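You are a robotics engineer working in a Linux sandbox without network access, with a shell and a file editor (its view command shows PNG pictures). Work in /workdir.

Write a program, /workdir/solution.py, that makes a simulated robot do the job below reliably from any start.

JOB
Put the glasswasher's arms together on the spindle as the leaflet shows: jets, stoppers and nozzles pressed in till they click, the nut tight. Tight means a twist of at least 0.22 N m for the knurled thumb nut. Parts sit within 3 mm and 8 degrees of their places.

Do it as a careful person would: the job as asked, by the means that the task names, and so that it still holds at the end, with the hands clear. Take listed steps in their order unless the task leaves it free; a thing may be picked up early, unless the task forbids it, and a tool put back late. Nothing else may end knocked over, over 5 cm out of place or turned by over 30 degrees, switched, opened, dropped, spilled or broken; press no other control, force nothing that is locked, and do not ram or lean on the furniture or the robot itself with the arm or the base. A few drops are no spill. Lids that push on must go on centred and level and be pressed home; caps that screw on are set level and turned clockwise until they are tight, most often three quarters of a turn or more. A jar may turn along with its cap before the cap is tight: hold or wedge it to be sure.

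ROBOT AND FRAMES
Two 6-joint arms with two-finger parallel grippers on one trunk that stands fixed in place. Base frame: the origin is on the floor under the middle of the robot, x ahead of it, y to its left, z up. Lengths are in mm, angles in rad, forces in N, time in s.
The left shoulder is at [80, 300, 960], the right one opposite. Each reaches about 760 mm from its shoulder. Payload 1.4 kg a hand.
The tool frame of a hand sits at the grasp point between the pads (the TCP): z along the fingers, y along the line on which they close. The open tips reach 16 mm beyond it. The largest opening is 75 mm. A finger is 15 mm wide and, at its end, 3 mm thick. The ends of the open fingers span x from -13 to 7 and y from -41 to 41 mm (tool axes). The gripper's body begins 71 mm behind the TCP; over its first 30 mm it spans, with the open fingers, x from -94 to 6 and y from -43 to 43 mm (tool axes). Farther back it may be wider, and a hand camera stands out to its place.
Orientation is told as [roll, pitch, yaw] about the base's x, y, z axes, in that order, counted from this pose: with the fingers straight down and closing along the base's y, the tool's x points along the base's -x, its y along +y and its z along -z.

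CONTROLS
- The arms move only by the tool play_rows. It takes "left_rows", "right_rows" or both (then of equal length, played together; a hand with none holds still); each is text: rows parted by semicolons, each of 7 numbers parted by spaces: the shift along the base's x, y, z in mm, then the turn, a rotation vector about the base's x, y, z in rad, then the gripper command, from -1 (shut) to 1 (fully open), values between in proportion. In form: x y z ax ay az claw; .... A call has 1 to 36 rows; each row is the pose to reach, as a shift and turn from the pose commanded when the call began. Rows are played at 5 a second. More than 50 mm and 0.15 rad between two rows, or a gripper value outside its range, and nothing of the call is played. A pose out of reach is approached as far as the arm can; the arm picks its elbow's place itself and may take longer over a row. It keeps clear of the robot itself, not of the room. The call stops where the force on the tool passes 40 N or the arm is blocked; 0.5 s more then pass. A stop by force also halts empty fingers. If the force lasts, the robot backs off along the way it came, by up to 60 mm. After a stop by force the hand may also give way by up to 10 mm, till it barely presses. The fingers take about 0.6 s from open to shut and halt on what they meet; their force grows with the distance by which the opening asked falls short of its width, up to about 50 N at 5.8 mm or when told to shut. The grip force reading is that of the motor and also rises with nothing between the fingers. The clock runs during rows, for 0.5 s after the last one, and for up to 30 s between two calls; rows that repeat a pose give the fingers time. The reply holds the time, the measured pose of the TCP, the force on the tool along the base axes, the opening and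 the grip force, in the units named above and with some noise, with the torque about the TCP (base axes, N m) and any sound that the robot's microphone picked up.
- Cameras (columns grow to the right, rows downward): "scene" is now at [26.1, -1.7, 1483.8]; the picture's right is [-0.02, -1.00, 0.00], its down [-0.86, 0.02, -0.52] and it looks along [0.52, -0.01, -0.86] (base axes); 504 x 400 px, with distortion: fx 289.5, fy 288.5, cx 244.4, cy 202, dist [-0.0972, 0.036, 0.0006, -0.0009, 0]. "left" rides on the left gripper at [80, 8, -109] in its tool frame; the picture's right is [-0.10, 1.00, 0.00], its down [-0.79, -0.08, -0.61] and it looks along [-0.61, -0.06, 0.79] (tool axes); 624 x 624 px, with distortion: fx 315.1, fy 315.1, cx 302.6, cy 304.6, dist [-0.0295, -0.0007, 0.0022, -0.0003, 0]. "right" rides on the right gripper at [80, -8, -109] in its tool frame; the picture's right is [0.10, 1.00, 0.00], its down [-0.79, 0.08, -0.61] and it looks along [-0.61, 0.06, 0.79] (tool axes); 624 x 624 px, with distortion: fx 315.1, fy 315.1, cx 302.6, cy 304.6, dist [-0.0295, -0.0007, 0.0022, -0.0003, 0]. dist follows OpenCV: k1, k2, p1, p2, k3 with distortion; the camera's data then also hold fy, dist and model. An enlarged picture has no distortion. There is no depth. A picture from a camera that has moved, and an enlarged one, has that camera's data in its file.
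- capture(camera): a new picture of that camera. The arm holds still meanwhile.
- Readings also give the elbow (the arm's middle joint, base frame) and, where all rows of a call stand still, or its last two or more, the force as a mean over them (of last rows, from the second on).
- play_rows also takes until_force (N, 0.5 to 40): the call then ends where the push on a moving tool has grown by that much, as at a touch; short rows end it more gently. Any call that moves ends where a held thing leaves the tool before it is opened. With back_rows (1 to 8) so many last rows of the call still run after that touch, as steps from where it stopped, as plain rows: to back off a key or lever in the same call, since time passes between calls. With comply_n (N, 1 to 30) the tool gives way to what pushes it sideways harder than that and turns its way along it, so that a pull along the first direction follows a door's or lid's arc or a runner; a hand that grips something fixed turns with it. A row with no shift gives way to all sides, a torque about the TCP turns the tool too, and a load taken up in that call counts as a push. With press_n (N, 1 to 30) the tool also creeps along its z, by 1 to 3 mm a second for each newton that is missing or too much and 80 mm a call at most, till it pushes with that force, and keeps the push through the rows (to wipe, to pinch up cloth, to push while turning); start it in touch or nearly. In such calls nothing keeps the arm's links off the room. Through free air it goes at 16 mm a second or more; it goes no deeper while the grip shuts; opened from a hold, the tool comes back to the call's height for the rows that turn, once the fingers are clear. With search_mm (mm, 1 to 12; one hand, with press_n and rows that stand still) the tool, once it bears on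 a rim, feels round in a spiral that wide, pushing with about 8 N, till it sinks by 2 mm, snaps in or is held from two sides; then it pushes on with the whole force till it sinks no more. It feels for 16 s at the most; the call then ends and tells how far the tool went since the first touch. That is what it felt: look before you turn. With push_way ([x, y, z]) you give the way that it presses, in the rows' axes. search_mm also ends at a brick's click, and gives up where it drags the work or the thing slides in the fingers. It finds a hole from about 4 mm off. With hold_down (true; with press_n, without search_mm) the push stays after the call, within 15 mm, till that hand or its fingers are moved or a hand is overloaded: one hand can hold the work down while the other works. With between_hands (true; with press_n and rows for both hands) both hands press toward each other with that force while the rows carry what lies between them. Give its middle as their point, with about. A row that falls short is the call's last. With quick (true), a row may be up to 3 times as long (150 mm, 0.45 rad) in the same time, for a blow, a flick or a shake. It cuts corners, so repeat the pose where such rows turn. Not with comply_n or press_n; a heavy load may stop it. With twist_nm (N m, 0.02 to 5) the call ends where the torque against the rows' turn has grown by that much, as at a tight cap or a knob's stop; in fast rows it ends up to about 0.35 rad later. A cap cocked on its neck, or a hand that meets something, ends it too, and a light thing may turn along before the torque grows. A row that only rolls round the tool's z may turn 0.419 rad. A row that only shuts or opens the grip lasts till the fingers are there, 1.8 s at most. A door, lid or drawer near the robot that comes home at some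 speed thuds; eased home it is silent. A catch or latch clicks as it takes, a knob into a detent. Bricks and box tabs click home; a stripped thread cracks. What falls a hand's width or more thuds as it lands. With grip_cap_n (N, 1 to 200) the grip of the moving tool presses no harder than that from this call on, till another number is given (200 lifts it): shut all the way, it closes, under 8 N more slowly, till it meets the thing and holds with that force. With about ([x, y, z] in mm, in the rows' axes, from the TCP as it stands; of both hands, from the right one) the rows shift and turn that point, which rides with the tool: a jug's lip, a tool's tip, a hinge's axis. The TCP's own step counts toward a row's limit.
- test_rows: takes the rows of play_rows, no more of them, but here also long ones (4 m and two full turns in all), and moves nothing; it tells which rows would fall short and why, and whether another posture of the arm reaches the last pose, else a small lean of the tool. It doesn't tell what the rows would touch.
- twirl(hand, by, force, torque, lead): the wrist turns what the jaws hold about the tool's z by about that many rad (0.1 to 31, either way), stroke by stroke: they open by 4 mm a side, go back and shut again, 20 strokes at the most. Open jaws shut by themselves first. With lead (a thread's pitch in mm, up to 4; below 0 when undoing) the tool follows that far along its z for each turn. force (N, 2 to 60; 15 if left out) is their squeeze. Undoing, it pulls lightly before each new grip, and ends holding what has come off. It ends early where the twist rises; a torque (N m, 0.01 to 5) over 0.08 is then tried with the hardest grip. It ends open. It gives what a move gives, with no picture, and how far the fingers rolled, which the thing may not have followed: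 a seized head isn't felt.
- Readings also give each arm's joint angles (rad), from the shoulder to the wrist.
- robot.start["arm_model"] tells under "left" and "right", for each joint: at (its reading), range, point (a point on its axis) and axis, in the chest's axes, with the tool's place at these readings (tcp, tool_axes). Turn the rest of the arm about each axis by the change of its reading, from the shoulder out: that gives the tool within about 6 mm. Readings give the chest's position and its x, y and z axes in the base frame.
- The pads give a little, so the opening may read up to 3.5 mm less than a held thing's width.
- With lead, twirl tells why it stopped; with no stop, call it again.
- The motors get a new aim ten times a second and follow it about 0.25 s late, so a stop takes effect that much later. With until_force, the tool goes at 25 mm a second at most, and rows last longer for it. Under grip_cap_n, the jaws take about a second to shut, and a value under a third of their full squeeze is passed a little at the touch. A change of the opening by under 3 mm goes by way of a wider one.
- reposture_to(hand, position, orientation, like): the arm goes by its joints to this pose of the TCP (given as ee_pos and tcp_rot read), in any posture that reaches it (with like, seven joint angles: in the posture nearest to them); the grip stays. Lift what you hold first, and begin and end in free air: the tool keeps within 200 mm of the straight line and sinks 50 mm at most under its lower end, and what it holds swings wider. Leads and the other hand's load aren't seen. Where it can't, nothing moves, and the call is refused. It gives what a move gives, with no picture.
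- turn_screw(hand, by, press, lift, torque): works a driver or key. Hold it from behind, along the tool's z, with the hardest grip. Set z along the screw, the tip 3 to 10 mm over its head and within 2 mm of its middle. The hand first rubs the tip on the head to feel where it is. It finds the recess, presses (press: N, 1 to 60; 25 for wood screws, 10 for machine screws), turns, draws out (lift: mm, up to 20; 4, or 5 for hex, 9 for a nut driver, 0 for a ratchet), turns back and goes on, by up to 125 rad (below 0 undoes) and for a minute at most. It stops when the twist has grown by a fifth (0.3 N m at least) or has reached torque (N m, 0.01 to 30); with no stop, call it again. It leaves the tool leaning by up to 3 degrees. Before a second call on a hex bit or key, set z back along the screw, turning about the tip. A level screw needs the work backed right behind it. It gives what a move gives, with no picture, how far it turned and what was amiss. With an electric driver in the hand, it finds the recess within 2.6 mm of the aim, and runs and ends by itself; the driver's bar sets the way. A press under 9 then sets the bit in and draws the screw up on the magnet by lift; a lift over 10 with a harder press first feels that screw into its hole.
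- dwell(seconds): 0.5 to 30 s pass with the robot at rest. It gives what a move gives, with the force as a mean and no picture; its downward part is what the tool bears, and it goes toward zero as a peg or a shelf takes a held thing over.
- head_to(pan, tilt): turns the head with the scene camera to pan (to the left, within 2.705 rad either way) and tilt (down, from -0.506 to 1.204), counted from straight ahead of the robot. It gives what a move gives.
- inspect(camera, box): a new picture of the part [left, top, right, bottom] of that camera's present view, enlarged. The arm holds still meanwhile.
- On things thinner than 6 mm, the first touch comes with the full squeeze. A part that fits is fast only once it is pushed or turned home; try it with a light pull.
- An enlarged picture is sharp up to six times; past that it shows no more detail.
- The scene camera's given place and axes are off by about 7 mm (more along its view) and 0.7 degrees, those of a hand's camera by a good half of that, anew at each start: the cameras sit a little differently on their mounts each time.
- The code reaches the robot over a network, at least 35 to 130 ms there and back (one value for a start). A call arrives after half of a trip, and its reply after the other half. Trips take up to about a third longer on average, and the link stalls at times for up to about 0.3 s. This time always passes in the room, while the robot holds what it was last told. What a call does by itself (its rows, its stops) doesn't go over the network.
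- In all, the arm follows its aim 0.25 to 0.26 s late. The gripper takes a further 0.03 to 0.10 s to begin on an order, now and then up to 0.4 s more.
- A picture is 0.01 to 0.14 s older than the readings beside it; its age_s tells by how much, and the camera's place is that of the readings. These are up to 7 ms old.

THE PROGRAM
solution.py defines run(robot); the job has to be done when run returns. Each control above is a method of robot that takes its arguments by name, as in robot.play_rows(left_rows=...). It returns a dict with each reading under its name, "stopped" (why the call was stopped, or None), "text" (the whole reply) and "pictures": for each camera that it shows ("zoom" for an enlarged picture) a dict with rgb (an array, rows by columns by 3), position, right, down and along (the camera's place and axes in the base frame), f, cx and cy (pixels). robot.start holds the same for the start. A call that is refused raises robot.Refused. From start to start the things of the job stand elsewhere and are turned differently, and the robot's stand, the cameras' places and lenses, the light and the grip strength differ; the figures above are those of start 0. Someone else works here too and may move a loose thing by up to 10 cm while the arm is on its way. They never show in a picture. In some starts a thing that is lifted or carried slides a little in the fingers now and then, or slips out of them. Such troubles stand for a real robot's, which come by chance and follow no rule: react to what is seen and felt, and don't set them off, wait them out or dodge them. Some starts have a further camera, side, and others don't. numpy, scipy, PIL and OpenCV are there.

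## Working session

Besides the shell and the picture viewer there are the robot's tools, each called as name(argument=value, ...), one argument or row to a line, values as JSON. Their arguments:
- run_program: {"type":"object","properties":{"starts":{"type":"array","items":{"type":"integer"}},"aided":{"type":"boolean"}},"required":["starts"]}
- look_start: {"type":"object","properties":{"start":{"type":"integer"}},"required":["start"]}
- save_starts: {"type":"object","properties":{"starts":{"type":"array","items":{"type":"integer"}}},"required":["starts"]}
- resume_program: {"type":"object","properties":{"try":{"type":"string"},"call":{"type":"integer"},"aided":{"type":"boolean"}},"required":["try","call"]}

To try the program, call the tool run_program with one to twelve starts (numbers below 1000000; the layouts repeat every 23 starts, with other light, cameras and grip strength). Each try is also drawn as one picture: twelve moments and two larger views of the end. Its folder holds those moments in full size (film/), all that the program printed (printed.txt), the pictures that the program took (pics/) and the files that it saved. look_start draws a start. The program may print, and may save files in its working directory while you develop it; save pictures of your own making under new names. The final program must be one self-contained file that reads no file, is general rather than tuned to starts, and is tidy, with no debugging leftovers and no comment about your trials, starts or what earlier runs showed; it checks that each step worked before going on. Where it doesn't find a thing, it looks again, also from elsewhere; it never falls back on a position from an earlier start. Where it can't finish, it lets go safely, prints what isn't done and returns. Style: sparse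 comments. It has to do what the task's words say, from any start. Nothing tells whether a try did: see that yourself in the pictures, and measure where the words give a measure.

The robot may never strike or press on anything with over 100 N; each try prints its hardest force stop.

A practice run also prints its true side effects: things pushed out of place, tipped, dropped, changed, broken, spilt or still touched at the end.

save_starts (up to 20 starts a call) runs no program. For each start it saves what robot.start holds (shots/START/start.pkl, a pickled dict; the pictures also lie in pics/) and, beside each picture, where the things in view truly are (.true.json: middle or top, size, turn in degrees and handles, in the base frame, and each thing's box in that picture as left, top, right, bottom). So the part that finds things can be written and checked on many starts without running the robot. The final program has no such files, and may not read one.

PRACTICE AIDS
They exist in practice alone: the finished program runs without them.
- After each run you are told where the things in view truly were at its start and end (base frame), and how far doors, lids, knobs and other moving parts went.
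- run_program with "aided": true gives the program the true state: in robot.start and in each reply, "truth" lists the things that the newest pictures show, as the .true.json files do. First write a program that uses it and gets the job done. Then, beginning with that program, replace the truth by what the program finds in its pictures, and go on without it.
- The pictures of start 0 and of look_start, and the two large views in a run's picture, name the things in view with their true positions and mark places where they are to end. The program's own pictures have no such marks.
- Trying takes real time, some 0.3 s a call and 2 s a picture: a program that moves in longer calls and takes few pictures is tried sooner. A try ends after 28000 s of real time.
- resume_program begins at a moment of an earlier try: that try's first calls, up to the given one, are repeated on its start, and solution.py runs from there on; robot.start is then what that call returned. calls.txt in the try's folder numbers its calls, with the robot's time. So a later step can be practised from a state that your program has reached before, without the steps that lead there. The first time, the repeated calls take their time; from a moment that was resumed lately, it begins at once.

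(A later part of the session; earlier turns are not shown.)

View /tmp/s0.png

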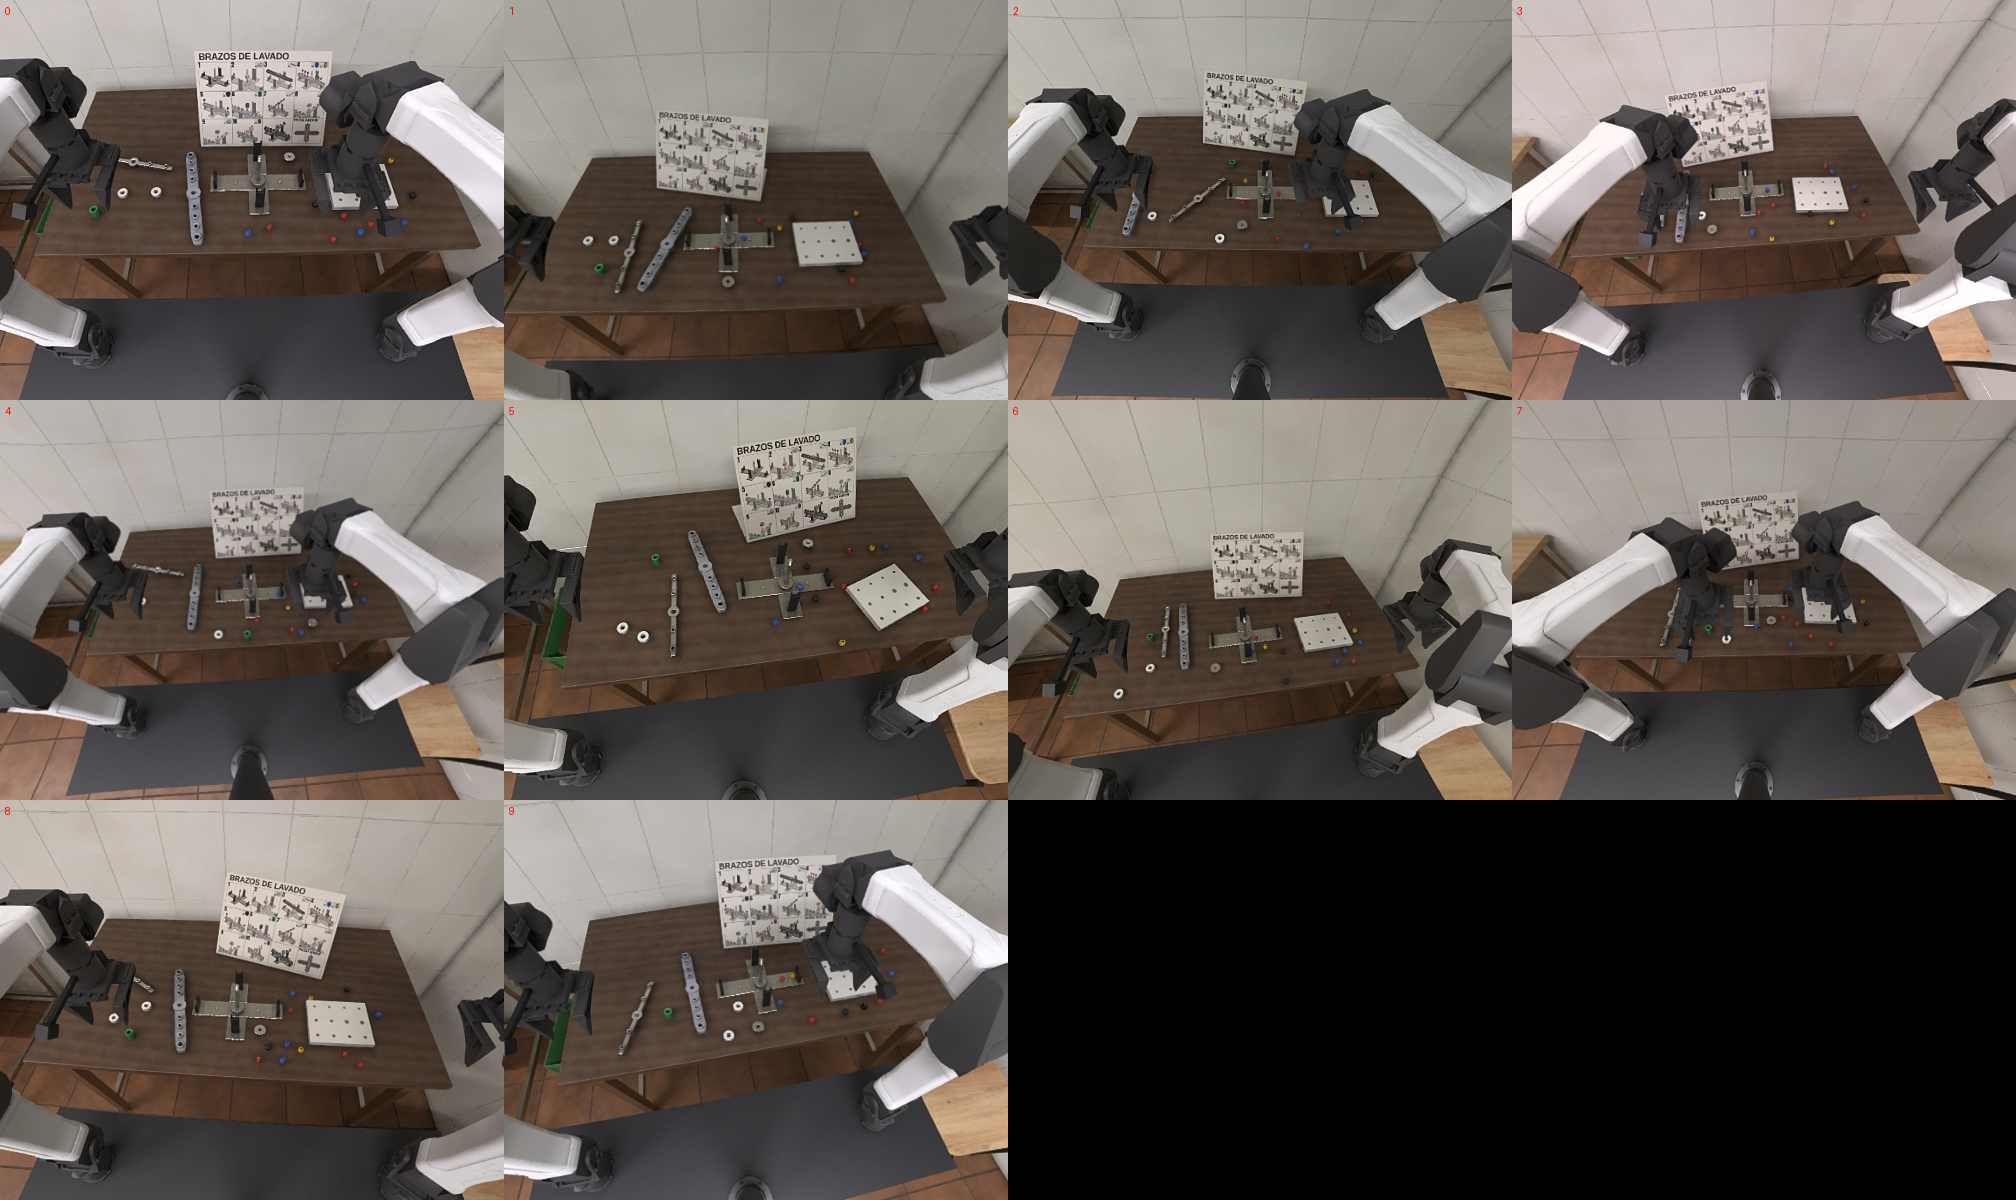

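View /tmp/s1.png

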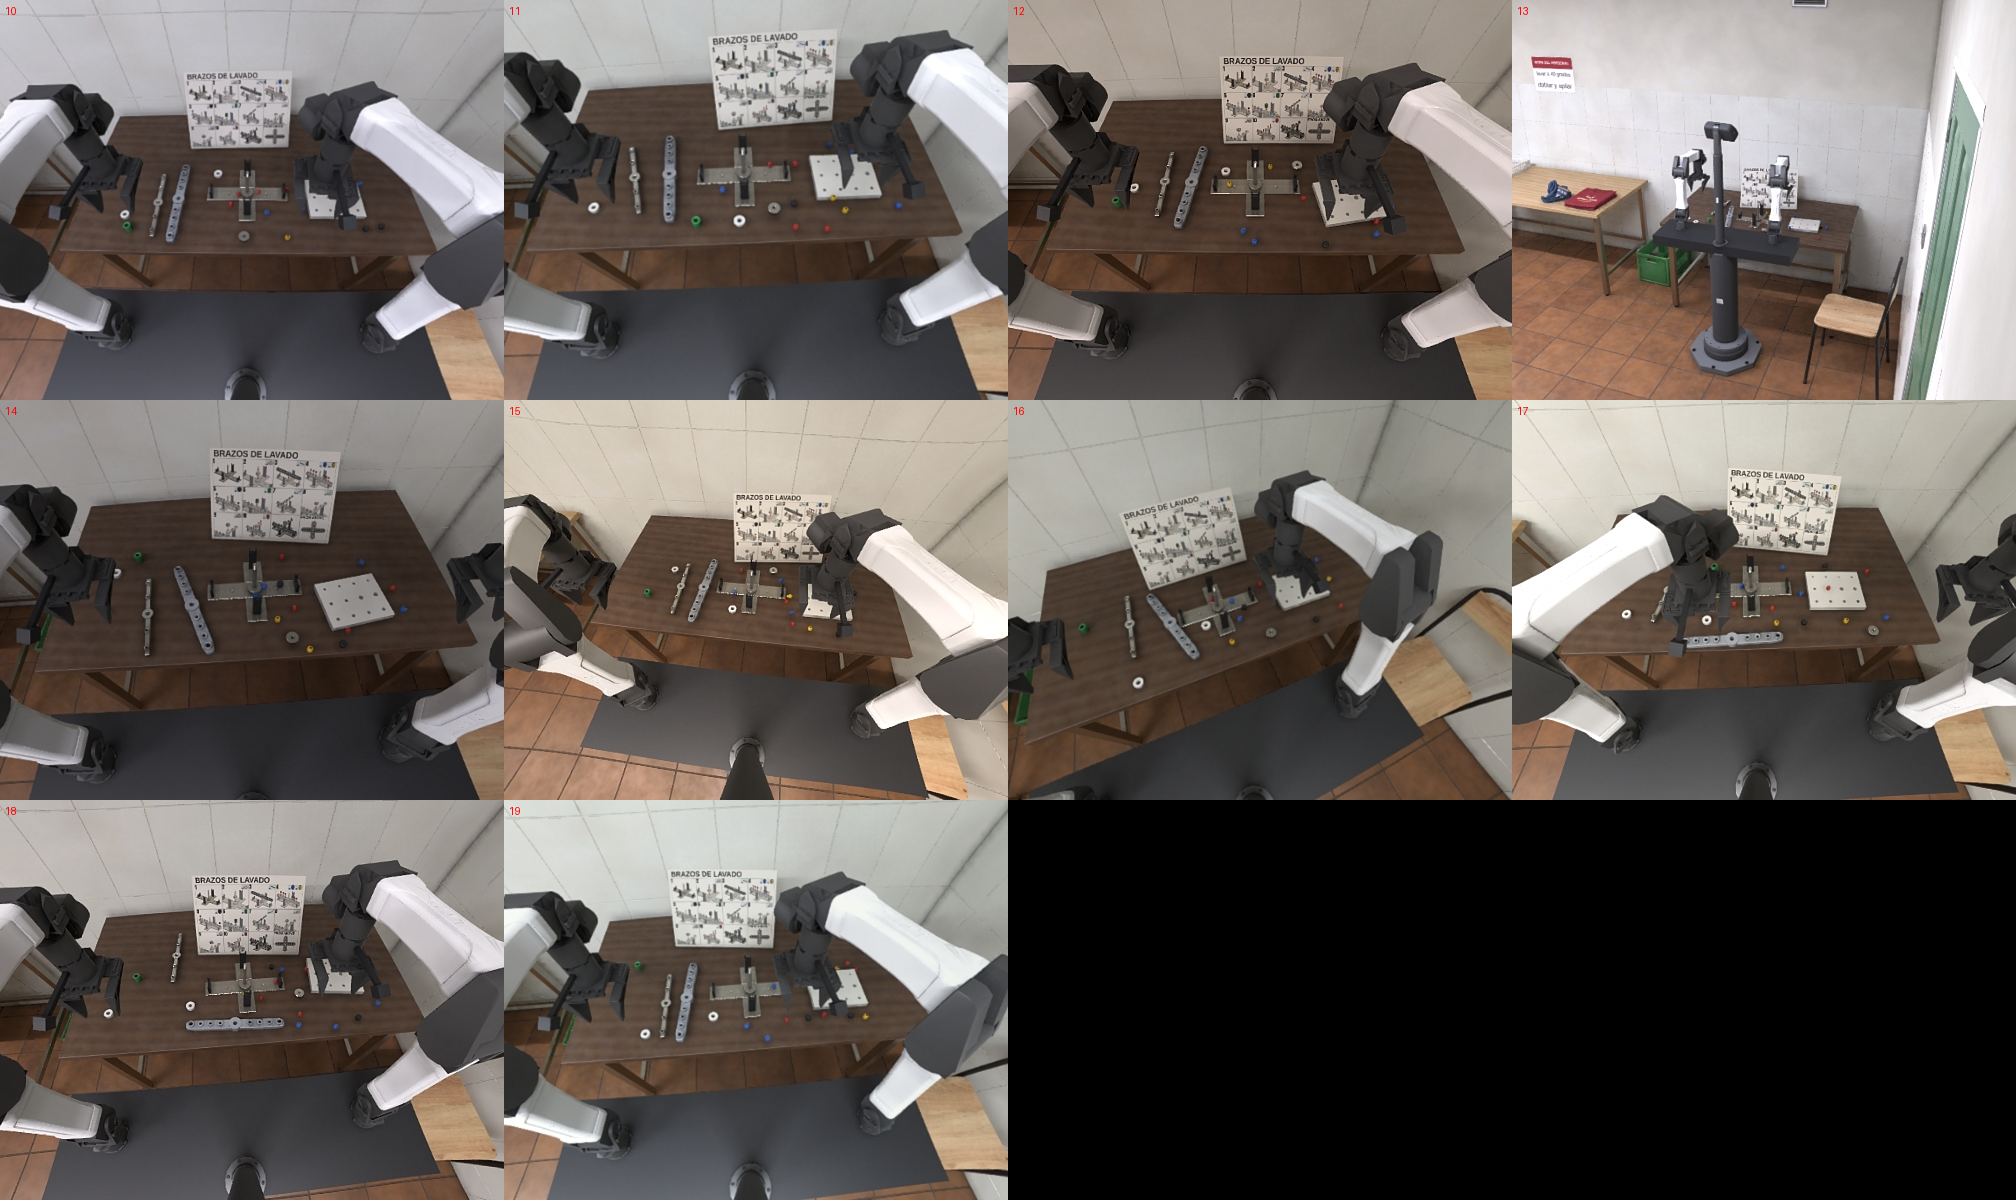

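```bash
cd /workdir; python3 - <<'EOF'
import json,pickle,glob
for s in range(13,20):
    d=pickle.load(open(f'/workdir/shots/{s}/start.pkl','rb'))
    th={}
    for f in glob.glob(f'/workdir/shots/{s}/pics/*.true.json'):
        for t in json.load(open(f))['things']:
            th[(t['name'],tuple(t['centre']))]=t
    print('---',s,d['left_ee_pos'],d['right_ee_pos'],d.get('head pan, tilt'),d['pictures']['scene']['position'],d['pictures']['scene']['f'],d['pictures']['left']['f'],d['pictures']['left']['rgb'].shape,d['chest position'])
    print('; '.join(f"{k[0].split()[0][:3]+k[0].split()[-1][:3]} {[int(x) for x in k[1]]}"+(f" y{t['yaw']}" if 'arm' in k[0] else '')+(f" T{t['tilt']}" if t['tilt'] else '') for k,t in sorted(th.items())))
for s in range(20):
    d=pickle.load(open(f'/workdir/shots/{s}/start.pkl','rb'))
    p=d['pictures']
    print(s,[(c,p[c]['rgb'].shape[:2],p[c]['f'],p[c]['cx'],p[c]['cy'],list(p[c].get('dist',[]))[:1]) for c in p], p['side']['position'] if 'side' in p else '')
d=pickle.load(open(f'/workdir/shots/13/start.pkl','rb'))
print(d['text']); print({k:v for k,v in d['pictures']['scene'].items() if k!='rgb'})
EOF
```

```text
--- 13 [306.2, 300.8, 1024.8] [330.4, -262.9, 1027.9] None [-2430.6  -968.4  2244.5] 491.1 315.1 (624, 624, 3) [0.0, -0.2, 959.9]
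beabus [380, 352, 746]; beabus [411, 426, 746]; blujet [414, -230, 751]; blujet [462, -300, 763] T5; blujet [561, -535, 751]; blujet [671, -284, 751]; endsto [560, -493, 749]; endsto [602, -161, 749]; knunut [396, -137, 749]; plaarm [525, 155, 753] y-165.0; rednoz [332, -131, 751]; rednoz [510, -93, 751]; spasle [422, 268, 755]; stearm [656, 272, 751] y-8.0; yeljet [619, -117, 751]; yeljet [665, -79, 751]
--- 14 [306.0, 297.3, 1024.9] [254.8, -471.0, 1026.6] [-0.059, 1.0] [  27.9   -4.4 1485.9] 288.0 315.1 (624, 624, 3) [0.1, 0.0, 960.2]
beabus [490, 415, 746]; beabus [646, 411, 746]; blujet [433, -500, 751]; blujet [512, -51, 756]; blujet [547, -80, 756]; blujet [626, -422, 751]; endsto [334, -285, 749]; endsto [551, -132, 754]; knunut [363, -143, 749]; plaarm [493, 145, 753] y-160.0; rednoz [515, -494, 751]; rednoz [669, -154, 751]; spasle [703, 340, 755]; stearm [472, 280, 751] y6.0; yeljet [326, -188, 751]; yeljet [427, -109, 751]
--- 15 [258.1, 465.0, 1024.2] [294.3, -153.4, 1028.5] [0.113, 1.019] [  26.3    8.3 1484.5] 209.0 315.1 (624, 624, 3) [0.0, -0.2, 960.1]
beabus [438, 116, 746]; beabus [620, 417, 746]; blujet [447, -124, 751]; blujet [519, 120, 753] T90; blujet [606, -76, 751]; endsto [371, -308, 749]; endsto [576, -403, 749]; knunut [657, -40, 749]; plaarm [527, 254, 753] y-6.0; rednoz [395, -128, 751]; rednoz [497, -102, 751]; rednoz [648, -193, 751]; spasle [471, 491, 755]; stearm [523, 358, 751] y0.0; yeljet [383, -197, 751]; yeljet [529, -115, 748] T90
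--- 16 [306.0, 301.9, 1026.8] [315.6, -235.9, 1029.5] [-0.38, 0.951] [  25.8  -28.7 1489.6] 244.6 315.1 (624, 624, 3) [0.1, -0.0, 959.9]
beabus [366, 217, 746]; beabus [487, -38, 746]; blujet [464, -158, 751]; blujet [501, -119, 756]; blujet [547, -157, 756]; blujet [620, -571, 751]; endsto [360, -411, 749]; endsto [505, -190, 749]; knunut [369, -236, 749]; plaarm [539, 77, 753] y19.0; rednoz [585, -91, 756]; rednoz [588, -288, 751]; spasle [633, 375, 755]; stearm [590, 216, 751] y-1.0; yeljet [390, -101, 751]; yeljet [507, -561, 751]
--- 17 [253.3, 105.1, 1030.0] [248.3, -471.0, 1028.2] [-0.042, 1.019] [  26.7   -3.  1484.6] 243.3 315.1 (624, 624, 3) [-0.1, 0.1, 960.0]
beabus [419, 155, 746]; beabus [453, 446, 746]; blujet [404, -471, 751]; blujet [515, -181, 751]; blujet [554, 34, 756]; blujet [640, -126, 751]; endsto [397, -177, 749]; endsto [644, -296, 749]; knunut [353, -407, 749]; plaarm [342, 66, 753] y-88.0; rednoz [456, -74, 751]; rednoz [478, 59, 751]; spasle [645, 138, 755]; stearm [547, 307, 751] y-16.0; yeljet [396, -323, 751]; yeljet [397, -83, 751]
--- 18 [306.1, 298.9, 1026.3] [311.1, -243.3, 1029.6] [-0.079, 1.023] [  26.2   -5.6 1484.2] 234.0 315.1 (624, 624, 3) [-0.2, 0.2, 959.9]
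beabus [466, 452, 746]; beabus [472, 153, 746]; blujet [343, -345, 751]; blujet [360, -218, 751]; blujet [421, -531, 751]; blujet [607, -202, 751]; endsto [369, -437, 749]; endsto [624, -163, 749]; knunut [488, -246, 749]; plaarm [383, -3, 753] y-93.0; rednoz [401, -232, 751]; rednoz [546, -168, 756]; spasle [613, 365, 755]; stearm [717, 218, 751] y177.0; yeljet [503, -46, 756]; yeljet [688, -429, 748] T90
--- 19 [306.5, 299.6, 1024.9] [297.4, -152.8, 1028.5] [-0.079, 1.005] [  27.6   -5.8 1485.5] 241.5 315.1 (624, 624, 3) [0.1, 0.0, 960.3]
beabus [393, 319, 746]; beabus [442, 87, 746]; blujet [341, -90, 751]; blujet [393, -27, 751]; blujet [547, -140, 756]; blujet [642, -268, 751]; endsto [401, -394, 749]; endsto [406, -241, 749]; knunut [638, -212, 749]; plaarm [524, 182, 753] y-6.0; rednoz [412, -299, 751]; rednoz [638, -457, 751]; spasle [697, 389, 755]; stearm [508, 257, 751] y0.0; yeljet [391, -446, 751]; yeljet [612, -404, 751]
0 [('scene', (400, 504), 289.5, 244.4, 202.0, [np.float64(-0.0972)]), ('right', (624, 624), 315.1, 302.6, 304.6, [np.float64(-0.0295)]), ('left', (624, 624), 315.1, 302.6, 304.6, [np.float64(-0.0295)])] 
1 [('scene', (400, 504), 268.1, 244.4, 202.0, [np.float64(-0.0972)]), ('right', (624, 624), 315.1, 302.6, 304.6, [np.float64(-0.0295)]), ('left', (624, 624), 315.1, 302.6, 304.6, [np.float64(-0.0295)]), ('side', (544, 728), 684.3, 360.3, 280.8, [np.float64(-0.0825)])] [ 305.5 -874.3 2312.9]
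2 [('scene', (400, 504), 232.4, 244.4, 202.0, [np.float64(-0.0972)]), ('right', (624, 624), 315.1, 302.6, 304.6, [np.float64(-0.0295)]), ('left', (624, 624), 315.1, 302.6, 304.6, [np.float64(-0.0295)])] 
3 [('scene', (400, 504), 227.5, 244.4, 202.0, [np.float64(-0.0972)]), ('right', (624, 624), 315.1, 302.6, 304.6, [np.float64(-0.0295)]), ('left', (624, 624), 315.1, 302.6, 304.6, [np.float64(-0.0295)])] 
4 [('scene', (400, 504), 212.2, 244.4, 202.0, [np.float64(-0.0972)]), ('right', (624, 624), 315.1, 302.6, 304.6, [np.float64(-0.0295)]), ('left', (624, 624), 315.1, 302.6, 304.6, [np.float64(-0.0295)])] 
5 [('scene', (400, 504), 286.7, 244.4, 202.0, [np.float64(-0.0972)]), ('right', (624, 624), 315.1, 302.6, 304.6, [np.float64(-0.0295)]), ('left', (624, 624), 315.1, 302.6, 304.6, [np.float64(-0.0295)])] 
6 [('scene', (400, 504), 219.4, 244.4, 202.0, [np.float64(-0.0972)]), ('right', (624, 624), 315.1, 302.6, 304.6, [np.float64(-0.0295)]), ('left', (624, 624), 315.1, 302.6, 304.6, [np.float64(-0.0295)]), ('side', (544, 728), 684.3, 360.3, 280.8, [np.float64(-0.0825)])] [ 355.  -958.  2167.7]
7 [('scene', (400, 504), 221.2, 244.4, 202.0, [np.float64(-0.0972)]), ('right', (624, 624), 315.1, 302.6, 304.6, [np.float64(-0.0295)]), ('left', (624, 624), 315.1, 302.6, 304.6, [np.float64(-0.0295)])] 
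8 [('scene', (400, 504), 268.4, 244.4, 202.0, [np.float64(-0.0972)]), ('right', (624, 624), 315.1, 302.6, 304.6, [np.float64(-0.0295)]), ('left', (624, 624), 315.1, 302.6, 304.6, [np.float64(-0.0295)]), ('side', (544, 728), 661.1, 360.3, 280.8, [np.float64(-0.0825)])] [ 866.  -799.6 1763.3]
9 [('scene', (400, 504), 268.3, 244.4, 202.0, [np.float64(-0.0972)]), ('right', (624, 624), 315.1, 302.6, 304.6, [np.float64(-0.0295)]), ('left', (624, 624), 315.1, 302.6, 304.6, [np.float64(-0.0295)]), ('side', (544, 728), 684.3, 360.3, 280.8, [np.float64(-0.0825)])] [ 528.9 -938.5 2322.3]
10 [('scene', (400, 504), 239.4, 244.4, 202.0, [np.float64(-0.0972)]), ('right', (624, 624), 315.1, 302.6, 304.6, [np.float64(-0.0295)]), ('left', (624, 624), 315.1, 302.6, 304.6, [np.float64(-0.0295)]), ('side', (544, 728), 624.4, 360.3, 280.8, [np.float64(-0.0825)])] [ 705.8 -835.3 2006.3]
11 [('scene', (400, 504), 277.1, 244.4, 202.0, [np.float64(-0.0972)]), ('right', (624, 624), 315.1, 302.6, 304.6, [np.float64(-0.0295)]), ('left', (624, 624), 315.1, 302.6, 304.6, [np.float64(-0.0295)]), ('side', (544, 728), 628.1, 360.3, 280.8, [np.float64(-0.0825)])] [ 745.9 -891.4 1762.1]
12 [('scene', (400, 504), 261.3, 244.4, 202.0, [np.float64(-0.0972)]), ('right', (624, 624), 315.1, 302.6, 304.6, [np.float64(-0.0295)]), ('left', (624, 624), 315.1, 302.6, 304.6, [np.float64(-0.0295)])] 
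13 [('scene', (400, 504), 491.1, 244.4, 202.0, [np.float64(-0.0972)]), ('right', (624, 624), 315.1, 302.6, 304.6, [np.float64(-0.0295)]), ('left', (624, 624), 315.1, 302.6, 304.6, [np.float64(-0.0295)])] 
14 [('scene', (400, 504), 288.0, 244.4, 202.0, [np.float64(-0.0972)]), ('right', (624, 624), 315.1, 302.6, 304.6, [np.float64(-0.0295)]), ('left', (624, 624), 315.1, 302.6, 304.6, [np.float64(-0.0295)])] 
15 [('scene', (400, 504), 209.0, 244.4, 202.0, [np.float64(-0.0972)]), ('right', (624, 624), 315.1, 302.6, 304.6, [np.float64(-0.0295)]), ('left', (624, 624), 315.1, 302.6, 304.6, [np.float64(-0.0295)])] 
16 [('scene', (400, 504), 244.6, 244.4, 202.0, [np.float64(-0.0972)]), ('right', (624, 624), 315.1, 302.6, 304.6, [np.float64(-0.0295)]), ('left', (624, 624), 315.1, 302.6, 304.6, [np.float64(-0.0295)])] 
17 [('scene', (400, 504), 243.3, 244.4, 202.0, [np.float64(-0.0972)]), ('right', (624, 624), 315.1, 302.6, 304.6, [np.float64(-0.0295)]), ('left', (624, 624), 315.1, 302.6, 304.6, [np.float64(-0.0295)])] 
18 [('scene', (400, 504), 234.0, 244.4, 202.0, [np.float64(-0.0972)]), ('right', (624, 624), 315.1, 302.6, 304.6, [np.float64(-0.0295)]), ('left', (624, 624), 315.1, 302.6, 304.6, [np.float64(-0.0295)])] 
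19 [('scene', (400, 504), 241.5, 244.4, 202.0, [np.float64(-0.0972)]), ('right', (624, 624), 315.1, 302.6, 304.6, [np.float64(-0.0295)]), ('left', (624, 624), 315.1, 302.6, 304.6, [np.float64(-0.0295)])] 
t: 0.0
left_ee_pos: [306.2, 300.8, 1024.8]
left_tcp_rot: [0.012, -0.004, -0.016]
left_ft_force: [0.2, -0.7, -0.6]
left_torque: [0.01, 0.02, 0.01]
left_opening: 75.0
left_finger_force: 0.1
left_joint angles: [0.007, 0.077, 0.0, 1.567, 1.494, 1.583, -0.009]
left_elbow: [97.7, 301.1, 1223.3]
right_ee_pos: [330.4, -262.9, 1027.9]
right_tcp_rot: [0.0, -0.005, 0.006]
right_ft_force: [-0.2, -0.6, 0.0]
right_torque: [0.04, 0.0, -0.02]
right_opening: 74.8
right_finger_force: 0.0
right_joint angles: [0.119, 0.182, 0.0, 1.433, 1.52, 1.571, 0.113]
right_elbow: [125.9, -290.5, 1220.1]
chest position: [0.0, -0.2, 959.9]
chest axes: [[1.0, -0.0002, 0.0], [0.0002, 1.0, 0.0], [0.0, 0.0, 1.0]]
{'position': array([-2430.6,  -968.4,  2244.5]), 'right': array([ 0.2909, -0.9567,  0.    ]), 'down': array([-0.3811, -0.1159, -0.9172]), 'along': array([ 0.8776,  0.2668, -0.3984]), 'f': 491.1, 'cx': 244.4, 'cy': 202.0, 'fy': 489.4, 'dist': array([-0.0972,  0.036 ,  0.0006, -0.0009,  0.    ]), 'model': 'radial', 'age_s': 0.084}
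```

```bash
mkdir -p /workdir/dev; cd /workdir; cat > dev/base.py <<'EOF'
import numpy as np, pickle, time, os
from scipy.spatial.transform import Rotation as Rot
DOWN=np.diag([-1.,1.,-1.])
def rpy(r,p,y): return Rot.from_euler('xyz',[r,p,y]).as_matrix()@DOWN
def rv(R): return Rot.from_matrix(R).as_rotvec()
def ex(v): return Rot.from_rotvec(v).as_matrix()
np.set_printoptions(precision=2,suppress=True,linewidth=170)
class Bot:
    def __init__(s,robot):
        s.r=robot; s.last=dict(robot.start); s.log=[]
        s.cmd={h:s.pose(h) for h in('left','right')}
        s.claw={'left':1.,'right':1.}
    def pose(s,h): return np.array(s.last[h+'_ee_pos'],float),rpy(*s.last[h+'_tcp_rot'])
    def call(s,name,**k):
        t=time.time(); r=getattr(s.r,name)(**k); r['wall']=time.time()-t
        s.last.update({a:b for a,b in r.items()})
        return r
    def rows(s,h,poses,**k):
        p0,R0=s.cmd[h]
        txt='; '.join(' '.join(f'{x:.4f}' for x in [*(p-p0),*rv(R@R0.T),c]) for p,R,c in poses)
        r=s.call('play_rows',**{h+'_rows':txt},**k)
        s.cmd[h]=poses[-1][:2]; s.claw[h]=poses[-1][2]
        return r
    def go(s,h,p,R=None,claw=None,step=40,rest=1,**k):
        p0,R0=s.cmd[h]; p=np.array(p,float)
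        if R is None: R=R0
        if claw is None: claw=s.claw[h]
        w=rv(R@R0.T); n=max(1,int(np.ceil(max(np.linalg.norm(p-p0)/step,np.linalg.norm(w)/.13))))
        poses=[(p0+(p-p0)*i/n,ex(w*i/n)@R0,claw) for i in range(1,n+1)]
        poses+=[poses[-1]]*rest
        for i in range(0,len(poses),36): r=s.rows(h,poses[i:i+36],**k)
        return r
    def err(s,h):
        p,R=s.pose(h); return p-s.cmd[h][0],np.degrees(rv(R@s.cmd[h][1].T))
    def shot(s,h,tag=None,box=None):
        r=s.call('capture',camera=h) if box is None else s.call('inspect',camera=h,box=box)
        pic=r['pictures'][h if box is None else 'zoom']
        s.log.append(dict(hand=h,tag=tag,pic=pic,read={k:v for k,v in s.last.items() if k!='pictures'},cmd=s.cmd.get(h)))
        return pic
    def save(s,name):
        pickle.dump(s.log,open(name,'wb'))
EOF
cat > solution.py <<'EOF'
import sys; sys.path.insert(0,'/workdir/dev')
from base import *
def run(robot):
    print(os.getcwd())
    b=Bot(robot)
    r=b.go('right',[400,-200,1000],rpy(0,0,0))
    print(r['text'], r.keys(), r['wall'], list(r.get('pictures',{})))
    r=b.call('capture',camera='right'); print(r['text'], r.keys(), r['wall'])
    for p in ([480,-200,950],[480,-200,900],[480,-100,900],[480,-102,900],[480,-104,900],[480,-106,900],[480,-104,900],[480,-102,900],[480,-100,900],[480,-98,900],[480,-96,900],[480,-94,900],[482,-94,900],[484,-94,900],[486,-94,900],[484,-94,900],[482,-94,900],[480,-94,900],[478,-94,900],[476,-94,900],[476,-94,902],[476,-94,904],[476,-94,906],[476,-94,908],[476,-94,910],[476,-94,908],[476,-94,906],[476,-94,904],[476,-94,902]):
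        r=b.go('right',p)
        print(p,b.pose('right')[0],*b.err('right'),r['right_ft_force'],r['t'],round(r['wall'],2))
    b.shot('right')
    for i in range(3):
        r=b.call('dwell',seconds=1); print(b.pose('right')[0],r['right_ft_force'],r['wall'])
EOF
```

```text
(no output)
```

run_program(
  starts=[0],
)

```text
start 0: the program ran to its end; ended at 37 s after 35 calls; force stops 0; side effects: none; picture: runs/005_start0/film.png
truly, at the start (base frame, mm): plastic wash arm middle [500.0, 148.0, 753.0], turned 8.0 degrees; spacer sleeve middle [442.0, 440.0, 755.0], turned -74.0 degrees; steel rinse arm middle [630.0, 358.0, 751.0], turned 77.0 degrees; bearing bush middle [511.0, 372.0, 746.0], turned -94.0 degrees; bearing bush middle [513.0, 267.0, 746.0], turned 79.0 degrees; knurled thumb nut middle [637.0, -158.0, 749.0], turned -1.0 degrees; yellow wash jet middle [621.0, -502.0, 751.0], turned -176.0 degrees; blue wash jet middle [364.0, -14.0, 751.0], turned -28.0 degrees; blue wash jet middle [359.0, -335.0, 751.0], turned 13.0 degrees; blue wash jet middle [500.0, -256.0, 751.0], turned -88.0 degrees; blue wash jet middle [386.0, -474.0, 751.0], turned 69.0 degrees; yellow wash jet middle [639.0, -398.0, 751.0], turned -26.0 degrees; end stopper middle [456.0, -219.0, 749.0], turned 151.0 degrees; end stopper middle [482.0, -534.0, 749.0], turned 93.0 degrees; red rinse nozzle middle [381.0, -75.0, 751.0], turned -131.0 degrees; red rinse nozzle middle [340.0, -251.0, 751.0], turned -149.0 degrees
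truly, at the end (base frame, mm): plastic wash arm middle [500.0, 148.0, 753.0], turned 8.0 degrees; spacer sleeve middle [442.0, 440.0, 755.0], turned -74.0 degrees; steel rinse arm middle [630.0, 358.0, 751.0], turned 77.0 degrees; bearing bush middle [511.0, 372.0, 746.0], turned -94.0 degrees; bearing bush middle [513.0, 267.0, 746.0], turned 79.0 degrees; knurled thumb nut middle [637.0, -158.0, 749.0], turned -1.0 degrees; blue wash jet middle [364.0, -14.0, 751.0], turned -28.0 degrees; blue wash jet middle [359.0, -335.0, 751.0], turned 13.0 degrees; blue wash jet middle [500.0, -256.0, 751.0], turned -88.0 degrees; yellow wash jet middle [639.0, -398.0, 751.0], turned -26.0 degrees; end stopper middle [456.0, -219.0, 749.0], turned 151.0 degrees; end stopper middle [482.0, -534.0, 749.0], turned 93.0 degrees; red rinse nozzle middle [381.0, -75.0, 751.0], turned -131.0 degrees; red rinse nozzle middle [340.0, -251.0, 751.0], turned -149.0 degrees; red rinse nozzle middle [415.0, -298.0, 751.0], turned 124.0 degrees; jet holder middle [520.0, -370.0, 750.0], turned -90.0 degrees
0.12 -0.92  0.17] [1.2, 1.0, 1.1] 9.5 0.85
[480, -102, 900] [ 452.6 -103.2  920.1] [-27.4  -1.2  20.1] [ 0.12 -0.92  0.17] [-0.2, 0.2, 0.1] 10.5 0.82
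[480, -100, 900] [ 452.2 -102.4  920.1] [-27.8  -2.4  20.1] [ 0.12 -0.8   0.29] [-3.8, -2.6, -0.5] 11.4 0.87
[480, -98, 900] [ 452.  -101.9  920.2] [-28.   -3.9  20.2] [ 0.12 -0.8   0.4 ] [-3.3, -1.2, -0.2] 12.4 1.46
[480, -96, 900] [ 454.  -100.3  919.4] [-26.   -4.3  19.4] [ 0.23 -0.97  0.23] [-5.6, -2.4, -1.6] 13.4 0.81
[480, -94, 900] [453.2 -99.2 919.6] [-26.8  -5.2  19.6] [ 0.23 -0.97  0.23] [-4.7, -2.7, -1.1] 14.4 0.78
[482, -94, 900] [455.4 -98.2 919.2] [-26.6  -4.2  19.2] [ 0.23 -0.97  0.23] [-5.3, -2.4, -1.6] 15.4 0.77
[484, -94, 900] [456.6 -97.8 920.1] [-27.4  -3.8  20.1] [ 0.23 -1.09  0.12] [-5.1, -3.2, -1.8] 16.5 0.84
[486, -94, 900] [458.8 -96.8 920.1] [-27.2  -2.8  20.1] [ 0.23 -1.09  0.12] [-5.8, -2.4, -1.8] 17.5 1.3
[484, -94, 900] [458.6 -96.6 920.3] [-25.4  -2.6  20.3] [ 0.23 -1.09  0.17] [-2.8, -0.7, -0.3] 18.5 0.87
[482, -94, 900] [456.3 -97.5 917.3] [-25.7  -3.5  17.3] [-0.11 -0.52  0.23] [2.6, 1.3, 0.7] 19.5 0.67
[480, -94, 900] [453.5 -98.4 911.6] [-26.5  -4.4  11.6] [-0.4   0.29  0.12] [3.6, 1.8, 1.3] 20.5 0.77
[478, -94, 900] [451.6 -98.2 908.4] [-26.4  -4.2   8.4] [-0.57  0.69  0.18] [5.0, 2.0, 0.5] 21.5 0.77
[476, -94, 900] [450.1 -99.1 905.1] [-25.9  -5.1   5.1] [-0.8   1.03  0.24] [6.4, 1.6, 0.5] 22.7 1.05
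[476, -94, 902] [449.7 -99.2 905.3] [-26.3  -5.2   3.3] [-0.8   1.09  0.18] [3.1, 0.3, -0.2] 23.7 1.4
[476, -94, 904] [449.6 -98.9 905.6] [-26.4  -4.9   1.6] [-0.8   0.97  0.18] [4.3, 1.2, -0.2] 24.6 0.77
[476, -94, 906] [448.2 -99.6 906.6] [-27.8  -5.6   0.6] [-0.92  1.37  0.18] [0.0, -1.5, -2.3] 25.6 0.93
[476, -94, 908] [447.9 -99.5 908.8] [-28.1  -5.5   0.8] [-0.92  1.37  0.18] [-0.8, -0.1, -1.7] 26.6 0.82
[476, -94, 910] [447.6 -99.4 911. ] [-28.4  -5.4   1. ] [-0.92  1.37  0.18] [-0.9, -1.7, -1.8] 27.6 0.78
[476, -94, 908] [447.3 -98.8 910.9] [-28.7  -4.8   2.9] [-0.92  1.26  0.18] [0.8, 0.4, -0.3] 28.6 0.94
[476, -94, 906] [447.5 -98.8 910.9] [-28.5  -4.8   4.9] [-0.92  1.26  0.18] [1.8, 0.4, -0.7] 29.6 1.4
[476, -94, 904] [448.4 -98.  910.5] [-27.6  -4.    6.5] [-0.8   0.97  0.18] [3.9, 1.5, 1.3] 30.7 0.95
[476, -94, 902] [449.4 -97.4 909.9] [-26.6  -3.4   7.9] [-0.57  0.8   0.18] [4.8, 1.6, 2.1] 31.7 0.77
[449.3 -97.3 909.7] [4.9, 1.9, 0.3] 1.2129313945770264
[449.3 -97.2 909.7] [4.7, 1.3, 0.3] 1.2710988521575928
[449.2 -97.2 909.8] [4.5, 0.9, 0.8] 1.9965755939483643
```

```bash
cd /workdir; head -c 3500 runs/005_start0/printed.txt; ls runs/005_start0/pics | head -20; ls runs/005_start0/pics | wc -l
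```

```text
/workdir/runs/005_start0
t: 1.6
left_ee_pos: [306.1, 300.7, 1025.7]
left_tcp_rot: [-0.011, -0.006, -0.004]
left_ft_force: [0.4, -0.1, 0.7]
left_torque: [-0.01, 0.02, 0.0]
left_opening: 75.1
left_finger_force: 0.1
left_joint angles: [-0.007, 0.077, 0.0, 1.564, 1.496, 1.56, -0.012]
left_elbow: [98.9, 299.0, 1225.6]
right_ee_pos: [398.7, -199.4, 999.9]
right_tcp_rot: [-0.005, -0.01, -0.009]
right_ft_force: [-4.6, -0.7, -1.9]
right_torque: [-0.01, -0.04, -0.03]
right_opening: 75.1
right_finger_force: 0.0
right_joint angles: [0.26, 0.497, 0.0, 1.121, 1.515, 1.58, 0.269]
right_elbow: [199.8, -263.4, 1191.8]
right joints allow a turn about the tool's z of: [1.745, -2.443]
chest position: [0.1, 0.2, 960.0]
chest axes: [[1.0, 0.0, 0.0], [0.0, 1.0, 0.0], [0.0, 0.0, 1.0]]
head pan, tilt: [-0.024, 1.028] dict_keys(['stopped', 'text', 't', 'left_ee_pos', 'left_tcp_rot', 'left_ft_force', 'left_torque', 'left_opening', 'left_finger_force', 'left_joint angles', 'left_elbow', 'right_ee_pos', 'right_tcp_rot', 'right_ft_force', 'right_torque', 'right_opening', 'right_finger_force', 'right_joint angles', 'right_elbow', "right joints allow a turn about the tool's z of", 'chest position', 'chest axes', 'head pan, tilt', 'pictures', 'wall']) 1.346172571182251 []
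taken dict_keys(['stopped', 'text', 'taken', 'pictures', 'wall']) 1.8945376873016357
[480, -200, 950] [ 448.9 -200.9  968.2] [-31.1  -0.9  18.2] [-0.4  -0.63 -0.29] [-5.1, -0.5, -2.2] 3.0 1.01
[480, -200, 900] [ 451.7 -199.9  919. ] [-28.3   0.1  19. ] [-0.4  -0.29 -0.29] [2.2, 1.4, 0.6] 4.1 1.06
[480, -100, 900] [453.6 -99.8 920.7] [-26.4   0.2  20.7] [ 0.3  -1.37  0.92] [-4.5, -2.5, -1.8] 5.5 1.23
[480, -102, 900] [ 452.4 -100.8  921. ] [-27.6   1.2  21. ] [ 0.18 -1.09  0.52] [-3.4, -1.4, -0.6] 6.5 1.32
[480, -104, 900] [ 452.6 -101.2  920.9] [-27.4   2.8  20.9] [ 0.18 -1.09  0.52] [1.0, 0.9, 0.6] 7.5 0.84
[480, -106, 900] [ 453.1 -104.   920.6] [-26.9   2.   20.6] [ 0.12 -1.03  0.17] [1.9, 0.7, 1.3] 8.5 0.82
[480, -104, 900] [ 452.8 -104.   920.3] [-27.2   0.   20.3] [ 0.12 -0.92  0.17] [1.2, 1.0, 1.1] 9.5 0.85
[480, -102, 900] [ 452.6 -103.2  920.1] [-27.4  -1.2  20.1] [ 0.12 -0.92  0.17] [-0.2, 0.2, 0.1] 10.5 0.82
[480, -100, 900] [ 452.2 -102.4  920.1] [-27.8  -2.4  20.1] [ 0.12 -0.8   0.29] [-3.8, -2.6, -0.5] 11.4 0.87
[480, -98, 900] [ 452.  -101.9  920.2] [-28.   -3.9  20.2] [ 0.12 -0.8   0.4 ] [-3.3, -1.2, -0.2] 12.4 1.46
[480, -96, 900] [ 454.  -100.3  919.4] [-26.   -4.3  19.4] [ 0.23 -0.97  0.23] [-5.6, -2.4, -1.6] 13.4 0.81
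[480, -94, 900] [453.2 -99.2 919.6] [-26.8  -5.2  19.6] [ 0.23 -0.97  0.23] [-4.7, -2.7, -1.1] 14.4 0.78
[482, -94, 900] [455.4 -98.2 919.2] [-26.6  -4.2  19.2] [ 0.23 -0.97  0.23] [-5.3, -2.4, -1.6] 15.4 0.77
[484, -94, 900] [456.6 -97.8 920.1] [-27.4  -3.8  20.1] [ 0.23 -1.09  0.12] [-5.1, -3.2, -1.8] 16.5 0.84
[486, -94, 900] [458.8 -96.8 920.1] [-27.2  -2.8  20.1] [ 0.23 -1.09  0.12] [-5.8, -2.4, -1.8] 17.5 1.3
[484, -94, 900] [458.6 -96.6 920.3] [-25.4  -2.6  20.3] [ 0.23 -1.09  0.17] [-2.8, -0.7, -0.3] 18.5 0.87
[482, -94, 900] [456.3 -97.5 917.3] [-25.7  -3.5  17.3] [-0.11 -0.52  0.23] [2.6, 1.3, 0.7] 19.5 0.67
[480, -94, 900] [453.5 -98.4 911.6] [-26.5  -4.4  11.6] [-0.4   0.29  0.12] [3.6, 1.8, 1.3] 20.5 0.77
[478, -94, 900] [451.6 -98.2 908.4] [-26.4  -4.2   8.4] [-0.57  0.69  0.18] [5.0, 2.0, 0.5] 21.5 0.77
[476, -94, 900] [450.1 -99.1 905.1] [-25.9  -5.1   5.1] [-0.8   1.03  0.24] [6.4, 1.6, 0.5] 22.7 1.05
[476, -94, 902] [449.7 -99.2 905.3] [-26.3  -5.2  000_left.json
000_left.png
000_right.json
000_right.png
000_scene.json
000_scene.png
002_right.json
002_right.png
037_right.json
037_right.png
10
```

```bash
cd /workdir; head -8 runs/005_start0/calls.txt; tail -5 runs/005_start0/calls.txt
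```

```text
1 1.6 s play_rows
2 1.7 s capture
3 3.0 s play_rows
4 4.1 s play_rows
5 5.5 s play_rows
6 6.5 s play_rows
7 7.5 s play_rows
8 8.5 s play_rows
31 31.7 s play_rows
32 31.8 s capture
33 33.4 s dwell
34 35.0 s dwell
35 36.6 s dwell
```

View /workdir/runs/005_start0/pics/037_right.png

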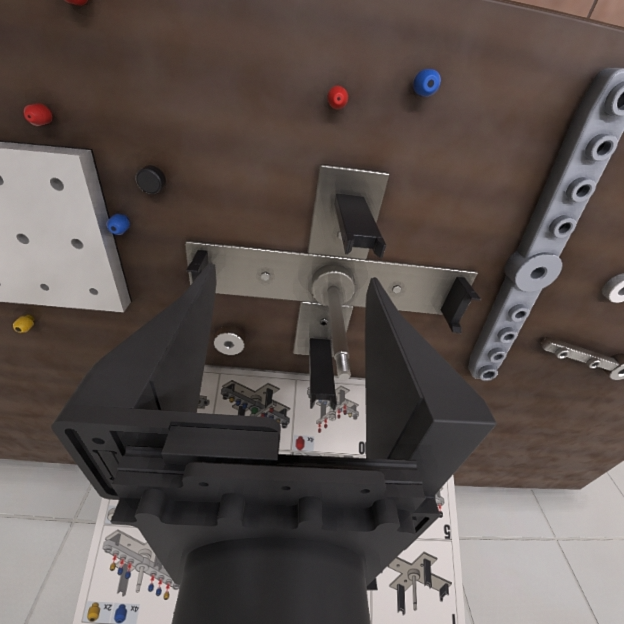

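```bash
cd /workdir; cat > solution.py <<'EOF'
import sys; sys.path.insert(0,'/workdir/dev')
from base import *
def run(robot):
    b=Bot(robot)
    for i,p in enumerate(([400,-200,1000],[480,-200,950],[480,-200,900],[400,-300,950],[500,-300,900],[600,-350,900],[500,-300,950],[400,-300,950])):
        r=b.go('right',p,rpy(0,0,0))
        if i==0: b.shot('right')
        print(p,b.pose('right')[0],*b.err('right'),r['right_ft_force'],r['t'],round(r['wall'],2),r['stopped'],[k for k in r if k not in robot.start])
        if i==1: print(r['text'])
EOF
```

```text
(no output)
```

run_program(
  starts=[0],
)

```text
start 0: the program ran to its end; ended at 11 s after 9 calls; force stops 0; side effects: none; picture: runs/006_start0/film.png
truly, at the start (base frame, mm): plastic wash arm middle [500.0, 148.0, 753.0], turned 8.0 degrees; spacer sleeve middle [442.0, 440.0, 755.0], turned -74.0 degrees; steel rinse arm middle [630.0, 358.0, 751.0], turned 77.0 degrees; bearing bush middle [511.0, 372.0, 746.0], turned -94.0 degrees; bearing bush middle [513.0, 267.0, 746.0], turned 79.0 degrees; knurled thumb nut middle [637.0, -158.0, 749.0], turned -1.0 degrees; yellow wash jet middle [621.0, -502.0, 751.0], turned -176.0 degrees; blue wash jet middle [364.0, -14.0, 751.0], turned -28.0 degrees; blue wash jet middle [359.0, -335.0, 751.0], turned 13.0 degrees; blue wash jet middle [500.0, -256.0, 751.0], turned -88.0 degrees; blue wash jet middle [386.0, -474.0, 751.0], turned 69.0 degrees; yellow wash jet middle [639.0, -398.0, 751.0], turned -26.0 degrees; end stopper middle [456.0, -219.0, 749.0], turned 151.0 degrees; end stopper middle [482.0, -534.0, 749.0], turned 93.0 degrees; red rinse nozzle middle [381.0, -75.0, 751.0], turned -131.0 degrees; red rinse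 nozzle middle [340.0, -251.0, 751.0], turned -149.0 degrees
truly, at the end (base frame, mm): plastic wash arm middle [500.0, 148.0, 753.0], turned 8.0 degrees; spacer sleeve middle [442.0, 440.0, 755.0], turned -74.0 degrees; steel rinse arm middle [630.0, 358.0, 751.0], turned 77.0 degrees; bearing bush middle [511.0, 372.0, 746.0], turned -94.0 degrees; bearing bush middle [513.0, 267.0, 746.0], turned 79.0 degrees; knurled thumb nut middle [637.0, -158.0, 749.0], turned -1.0 degrees; blue wash jet middle [364.0, -14.0, 751.0], turned -28.0 degrees; blue wash jet middle [359.0, -335.0, 751.0], turned 13.0 degrees; blue wash jet middle [500.0, -256.0, 751.0], turned -88.0 degrees; blue wash jet middle [386.0, -474.0, 751.0], turned 69.0 degrees; yellow wash jet middle [639.0, -398.0, 751.0], turned -26.0 degrees; end stopper middle [456.0, -219.0, 749.0], turned 151.0 degrees; end stopper middle [482.0, -534.0, 749.0], turned 93.0 degrees; red rinse nozzle middle [381.0, -75.0, 751.0], turned -131.0 degrees; red rinse nozzle middle [340.0, -251.0, 751.0], turned -149.0 degrees; red rinse nozzle middle [415.0, -298.0, 751.0], turned 124.0 degrees
[400, -200, 1000] [ 398.1 -199.8  999.1] [-1.9  0.2 -0.9] [-0.29 -0.57 -0.29] [-4.4, -0.5, -1.8] 1.7 1.39 None ["right joints allow a turn about the tool's z of", 'wall']
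[480, -200, 950] [ 451.7 -201.1  966.8] [-28.3  -1.1  16.8] [-0.29 -0.69 -0.63] [-4.6, -0.5, -2.3] 3.0 1.14 None ['right hand out of reach, approached as far as the arm can', "right joints allow a turn about the tool's z of", 'wall']
t: 3.0
left_ee_pos: [306.1, 300.8, 1025.7]
left_tcp_rot: [-0.011, -0.006, -0.004]
left_ft_force: [0.3, 0.0, 0.6]
left_torque: [-0.01, 0.01, -0.03]
left_opening: 75.1
left_finger_force: 0.1
left_joint angles: [-0.007, 0.077, 0.0, 1.564, 1.496, 1.56, -0.012]
left_elbow: [98.9, 299.0, 1225.6]
right_ee_pos: [451.7, -201.1, 966.8]
right_tcp_rot: [-0.005, -0.012, -0.011]
right_ft_force: [-4.6, -0.5, -2.3]
right_torque: [-0.02, -0.05, -0.05]
right_opening: 75.1
right_finger_force: 0.0
right_joint angles: [0.225, 0.737, 0.0, 0.866, 1.529, 1.578, 0.236]
right_elbow: [251.3, -254.3, 1155.5]
right hand out of reach, approached as far as the arm can: row 3 (row 3: joint 4 at its end (1 is at the shoulder); short by 31.0 mm and 0.0 rad)
right joints allow a turn about the tool's z of: [1.745, -2.269]
chest position: [0.1, 0.2, 960.0]
chest axes: [[1.0, 0.0, 0.0], [0.0, 1.0, 0.0], [0.0, 0.0, 1.0]]
head pan, tilt: [-0.024, 1.028]
[480, -200, 900] [ 451.6 -200.8  915.5] [-28.4  -0.8  15.5] [-0.51  0.29 -0.51] [2.8, 1.4, 0.5] 4.2 1.01 None ["right joints allow a turn about the tool's z of", 'wall']
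[400, -300, 950] [ 378.2 -299.4  961.7] [-21.8   0.6  11.7] [-0.63 -0.51 -0.8 ] [3.4, 0.1, 0.5] 5.8 1.25 None ["right joints allow a turn about the tool's z of", 'wall']
[500, -300, 900] [ 473.8 -299.5  917.3] [-26.2   0.5  17.3] [-0.52 -1.2  -0.29] [-4.4, 0.4, -1.0] 7.2 1.8 None ["right joints allow a turn about the tool's z of", 'wall']
[600, -350, 900] [ 508.9 -317.9  919.1] [-91.1  32.1  19.1] [-0.53 -1.72 -0.64] [-5.7, 0.5, -2.1] 8.2 0.85 None ['right hand out of reach, approached as far as the arm can', "right joints allow a turn about the tool's z of", 'wall']
[500, -300, 950] [ 405.9 -272.7  961.1] [-94.1  27.3  11.1] [-0.4   0.57  0.52] [3.1, 0.3, 1.7] 9.8 1.31 None ["right joints allow a turn about the tool's z of", 'wall']
[400, -300, 950] [ 305.8 -270.4  965.2] [-94.2  29.6  15.2] [-0.29  0.51  0.29] [2.9, -0.5, 0.7] 11.2 1.04 None ["right joints allow a turn about the tool's z of", 'wall']
```

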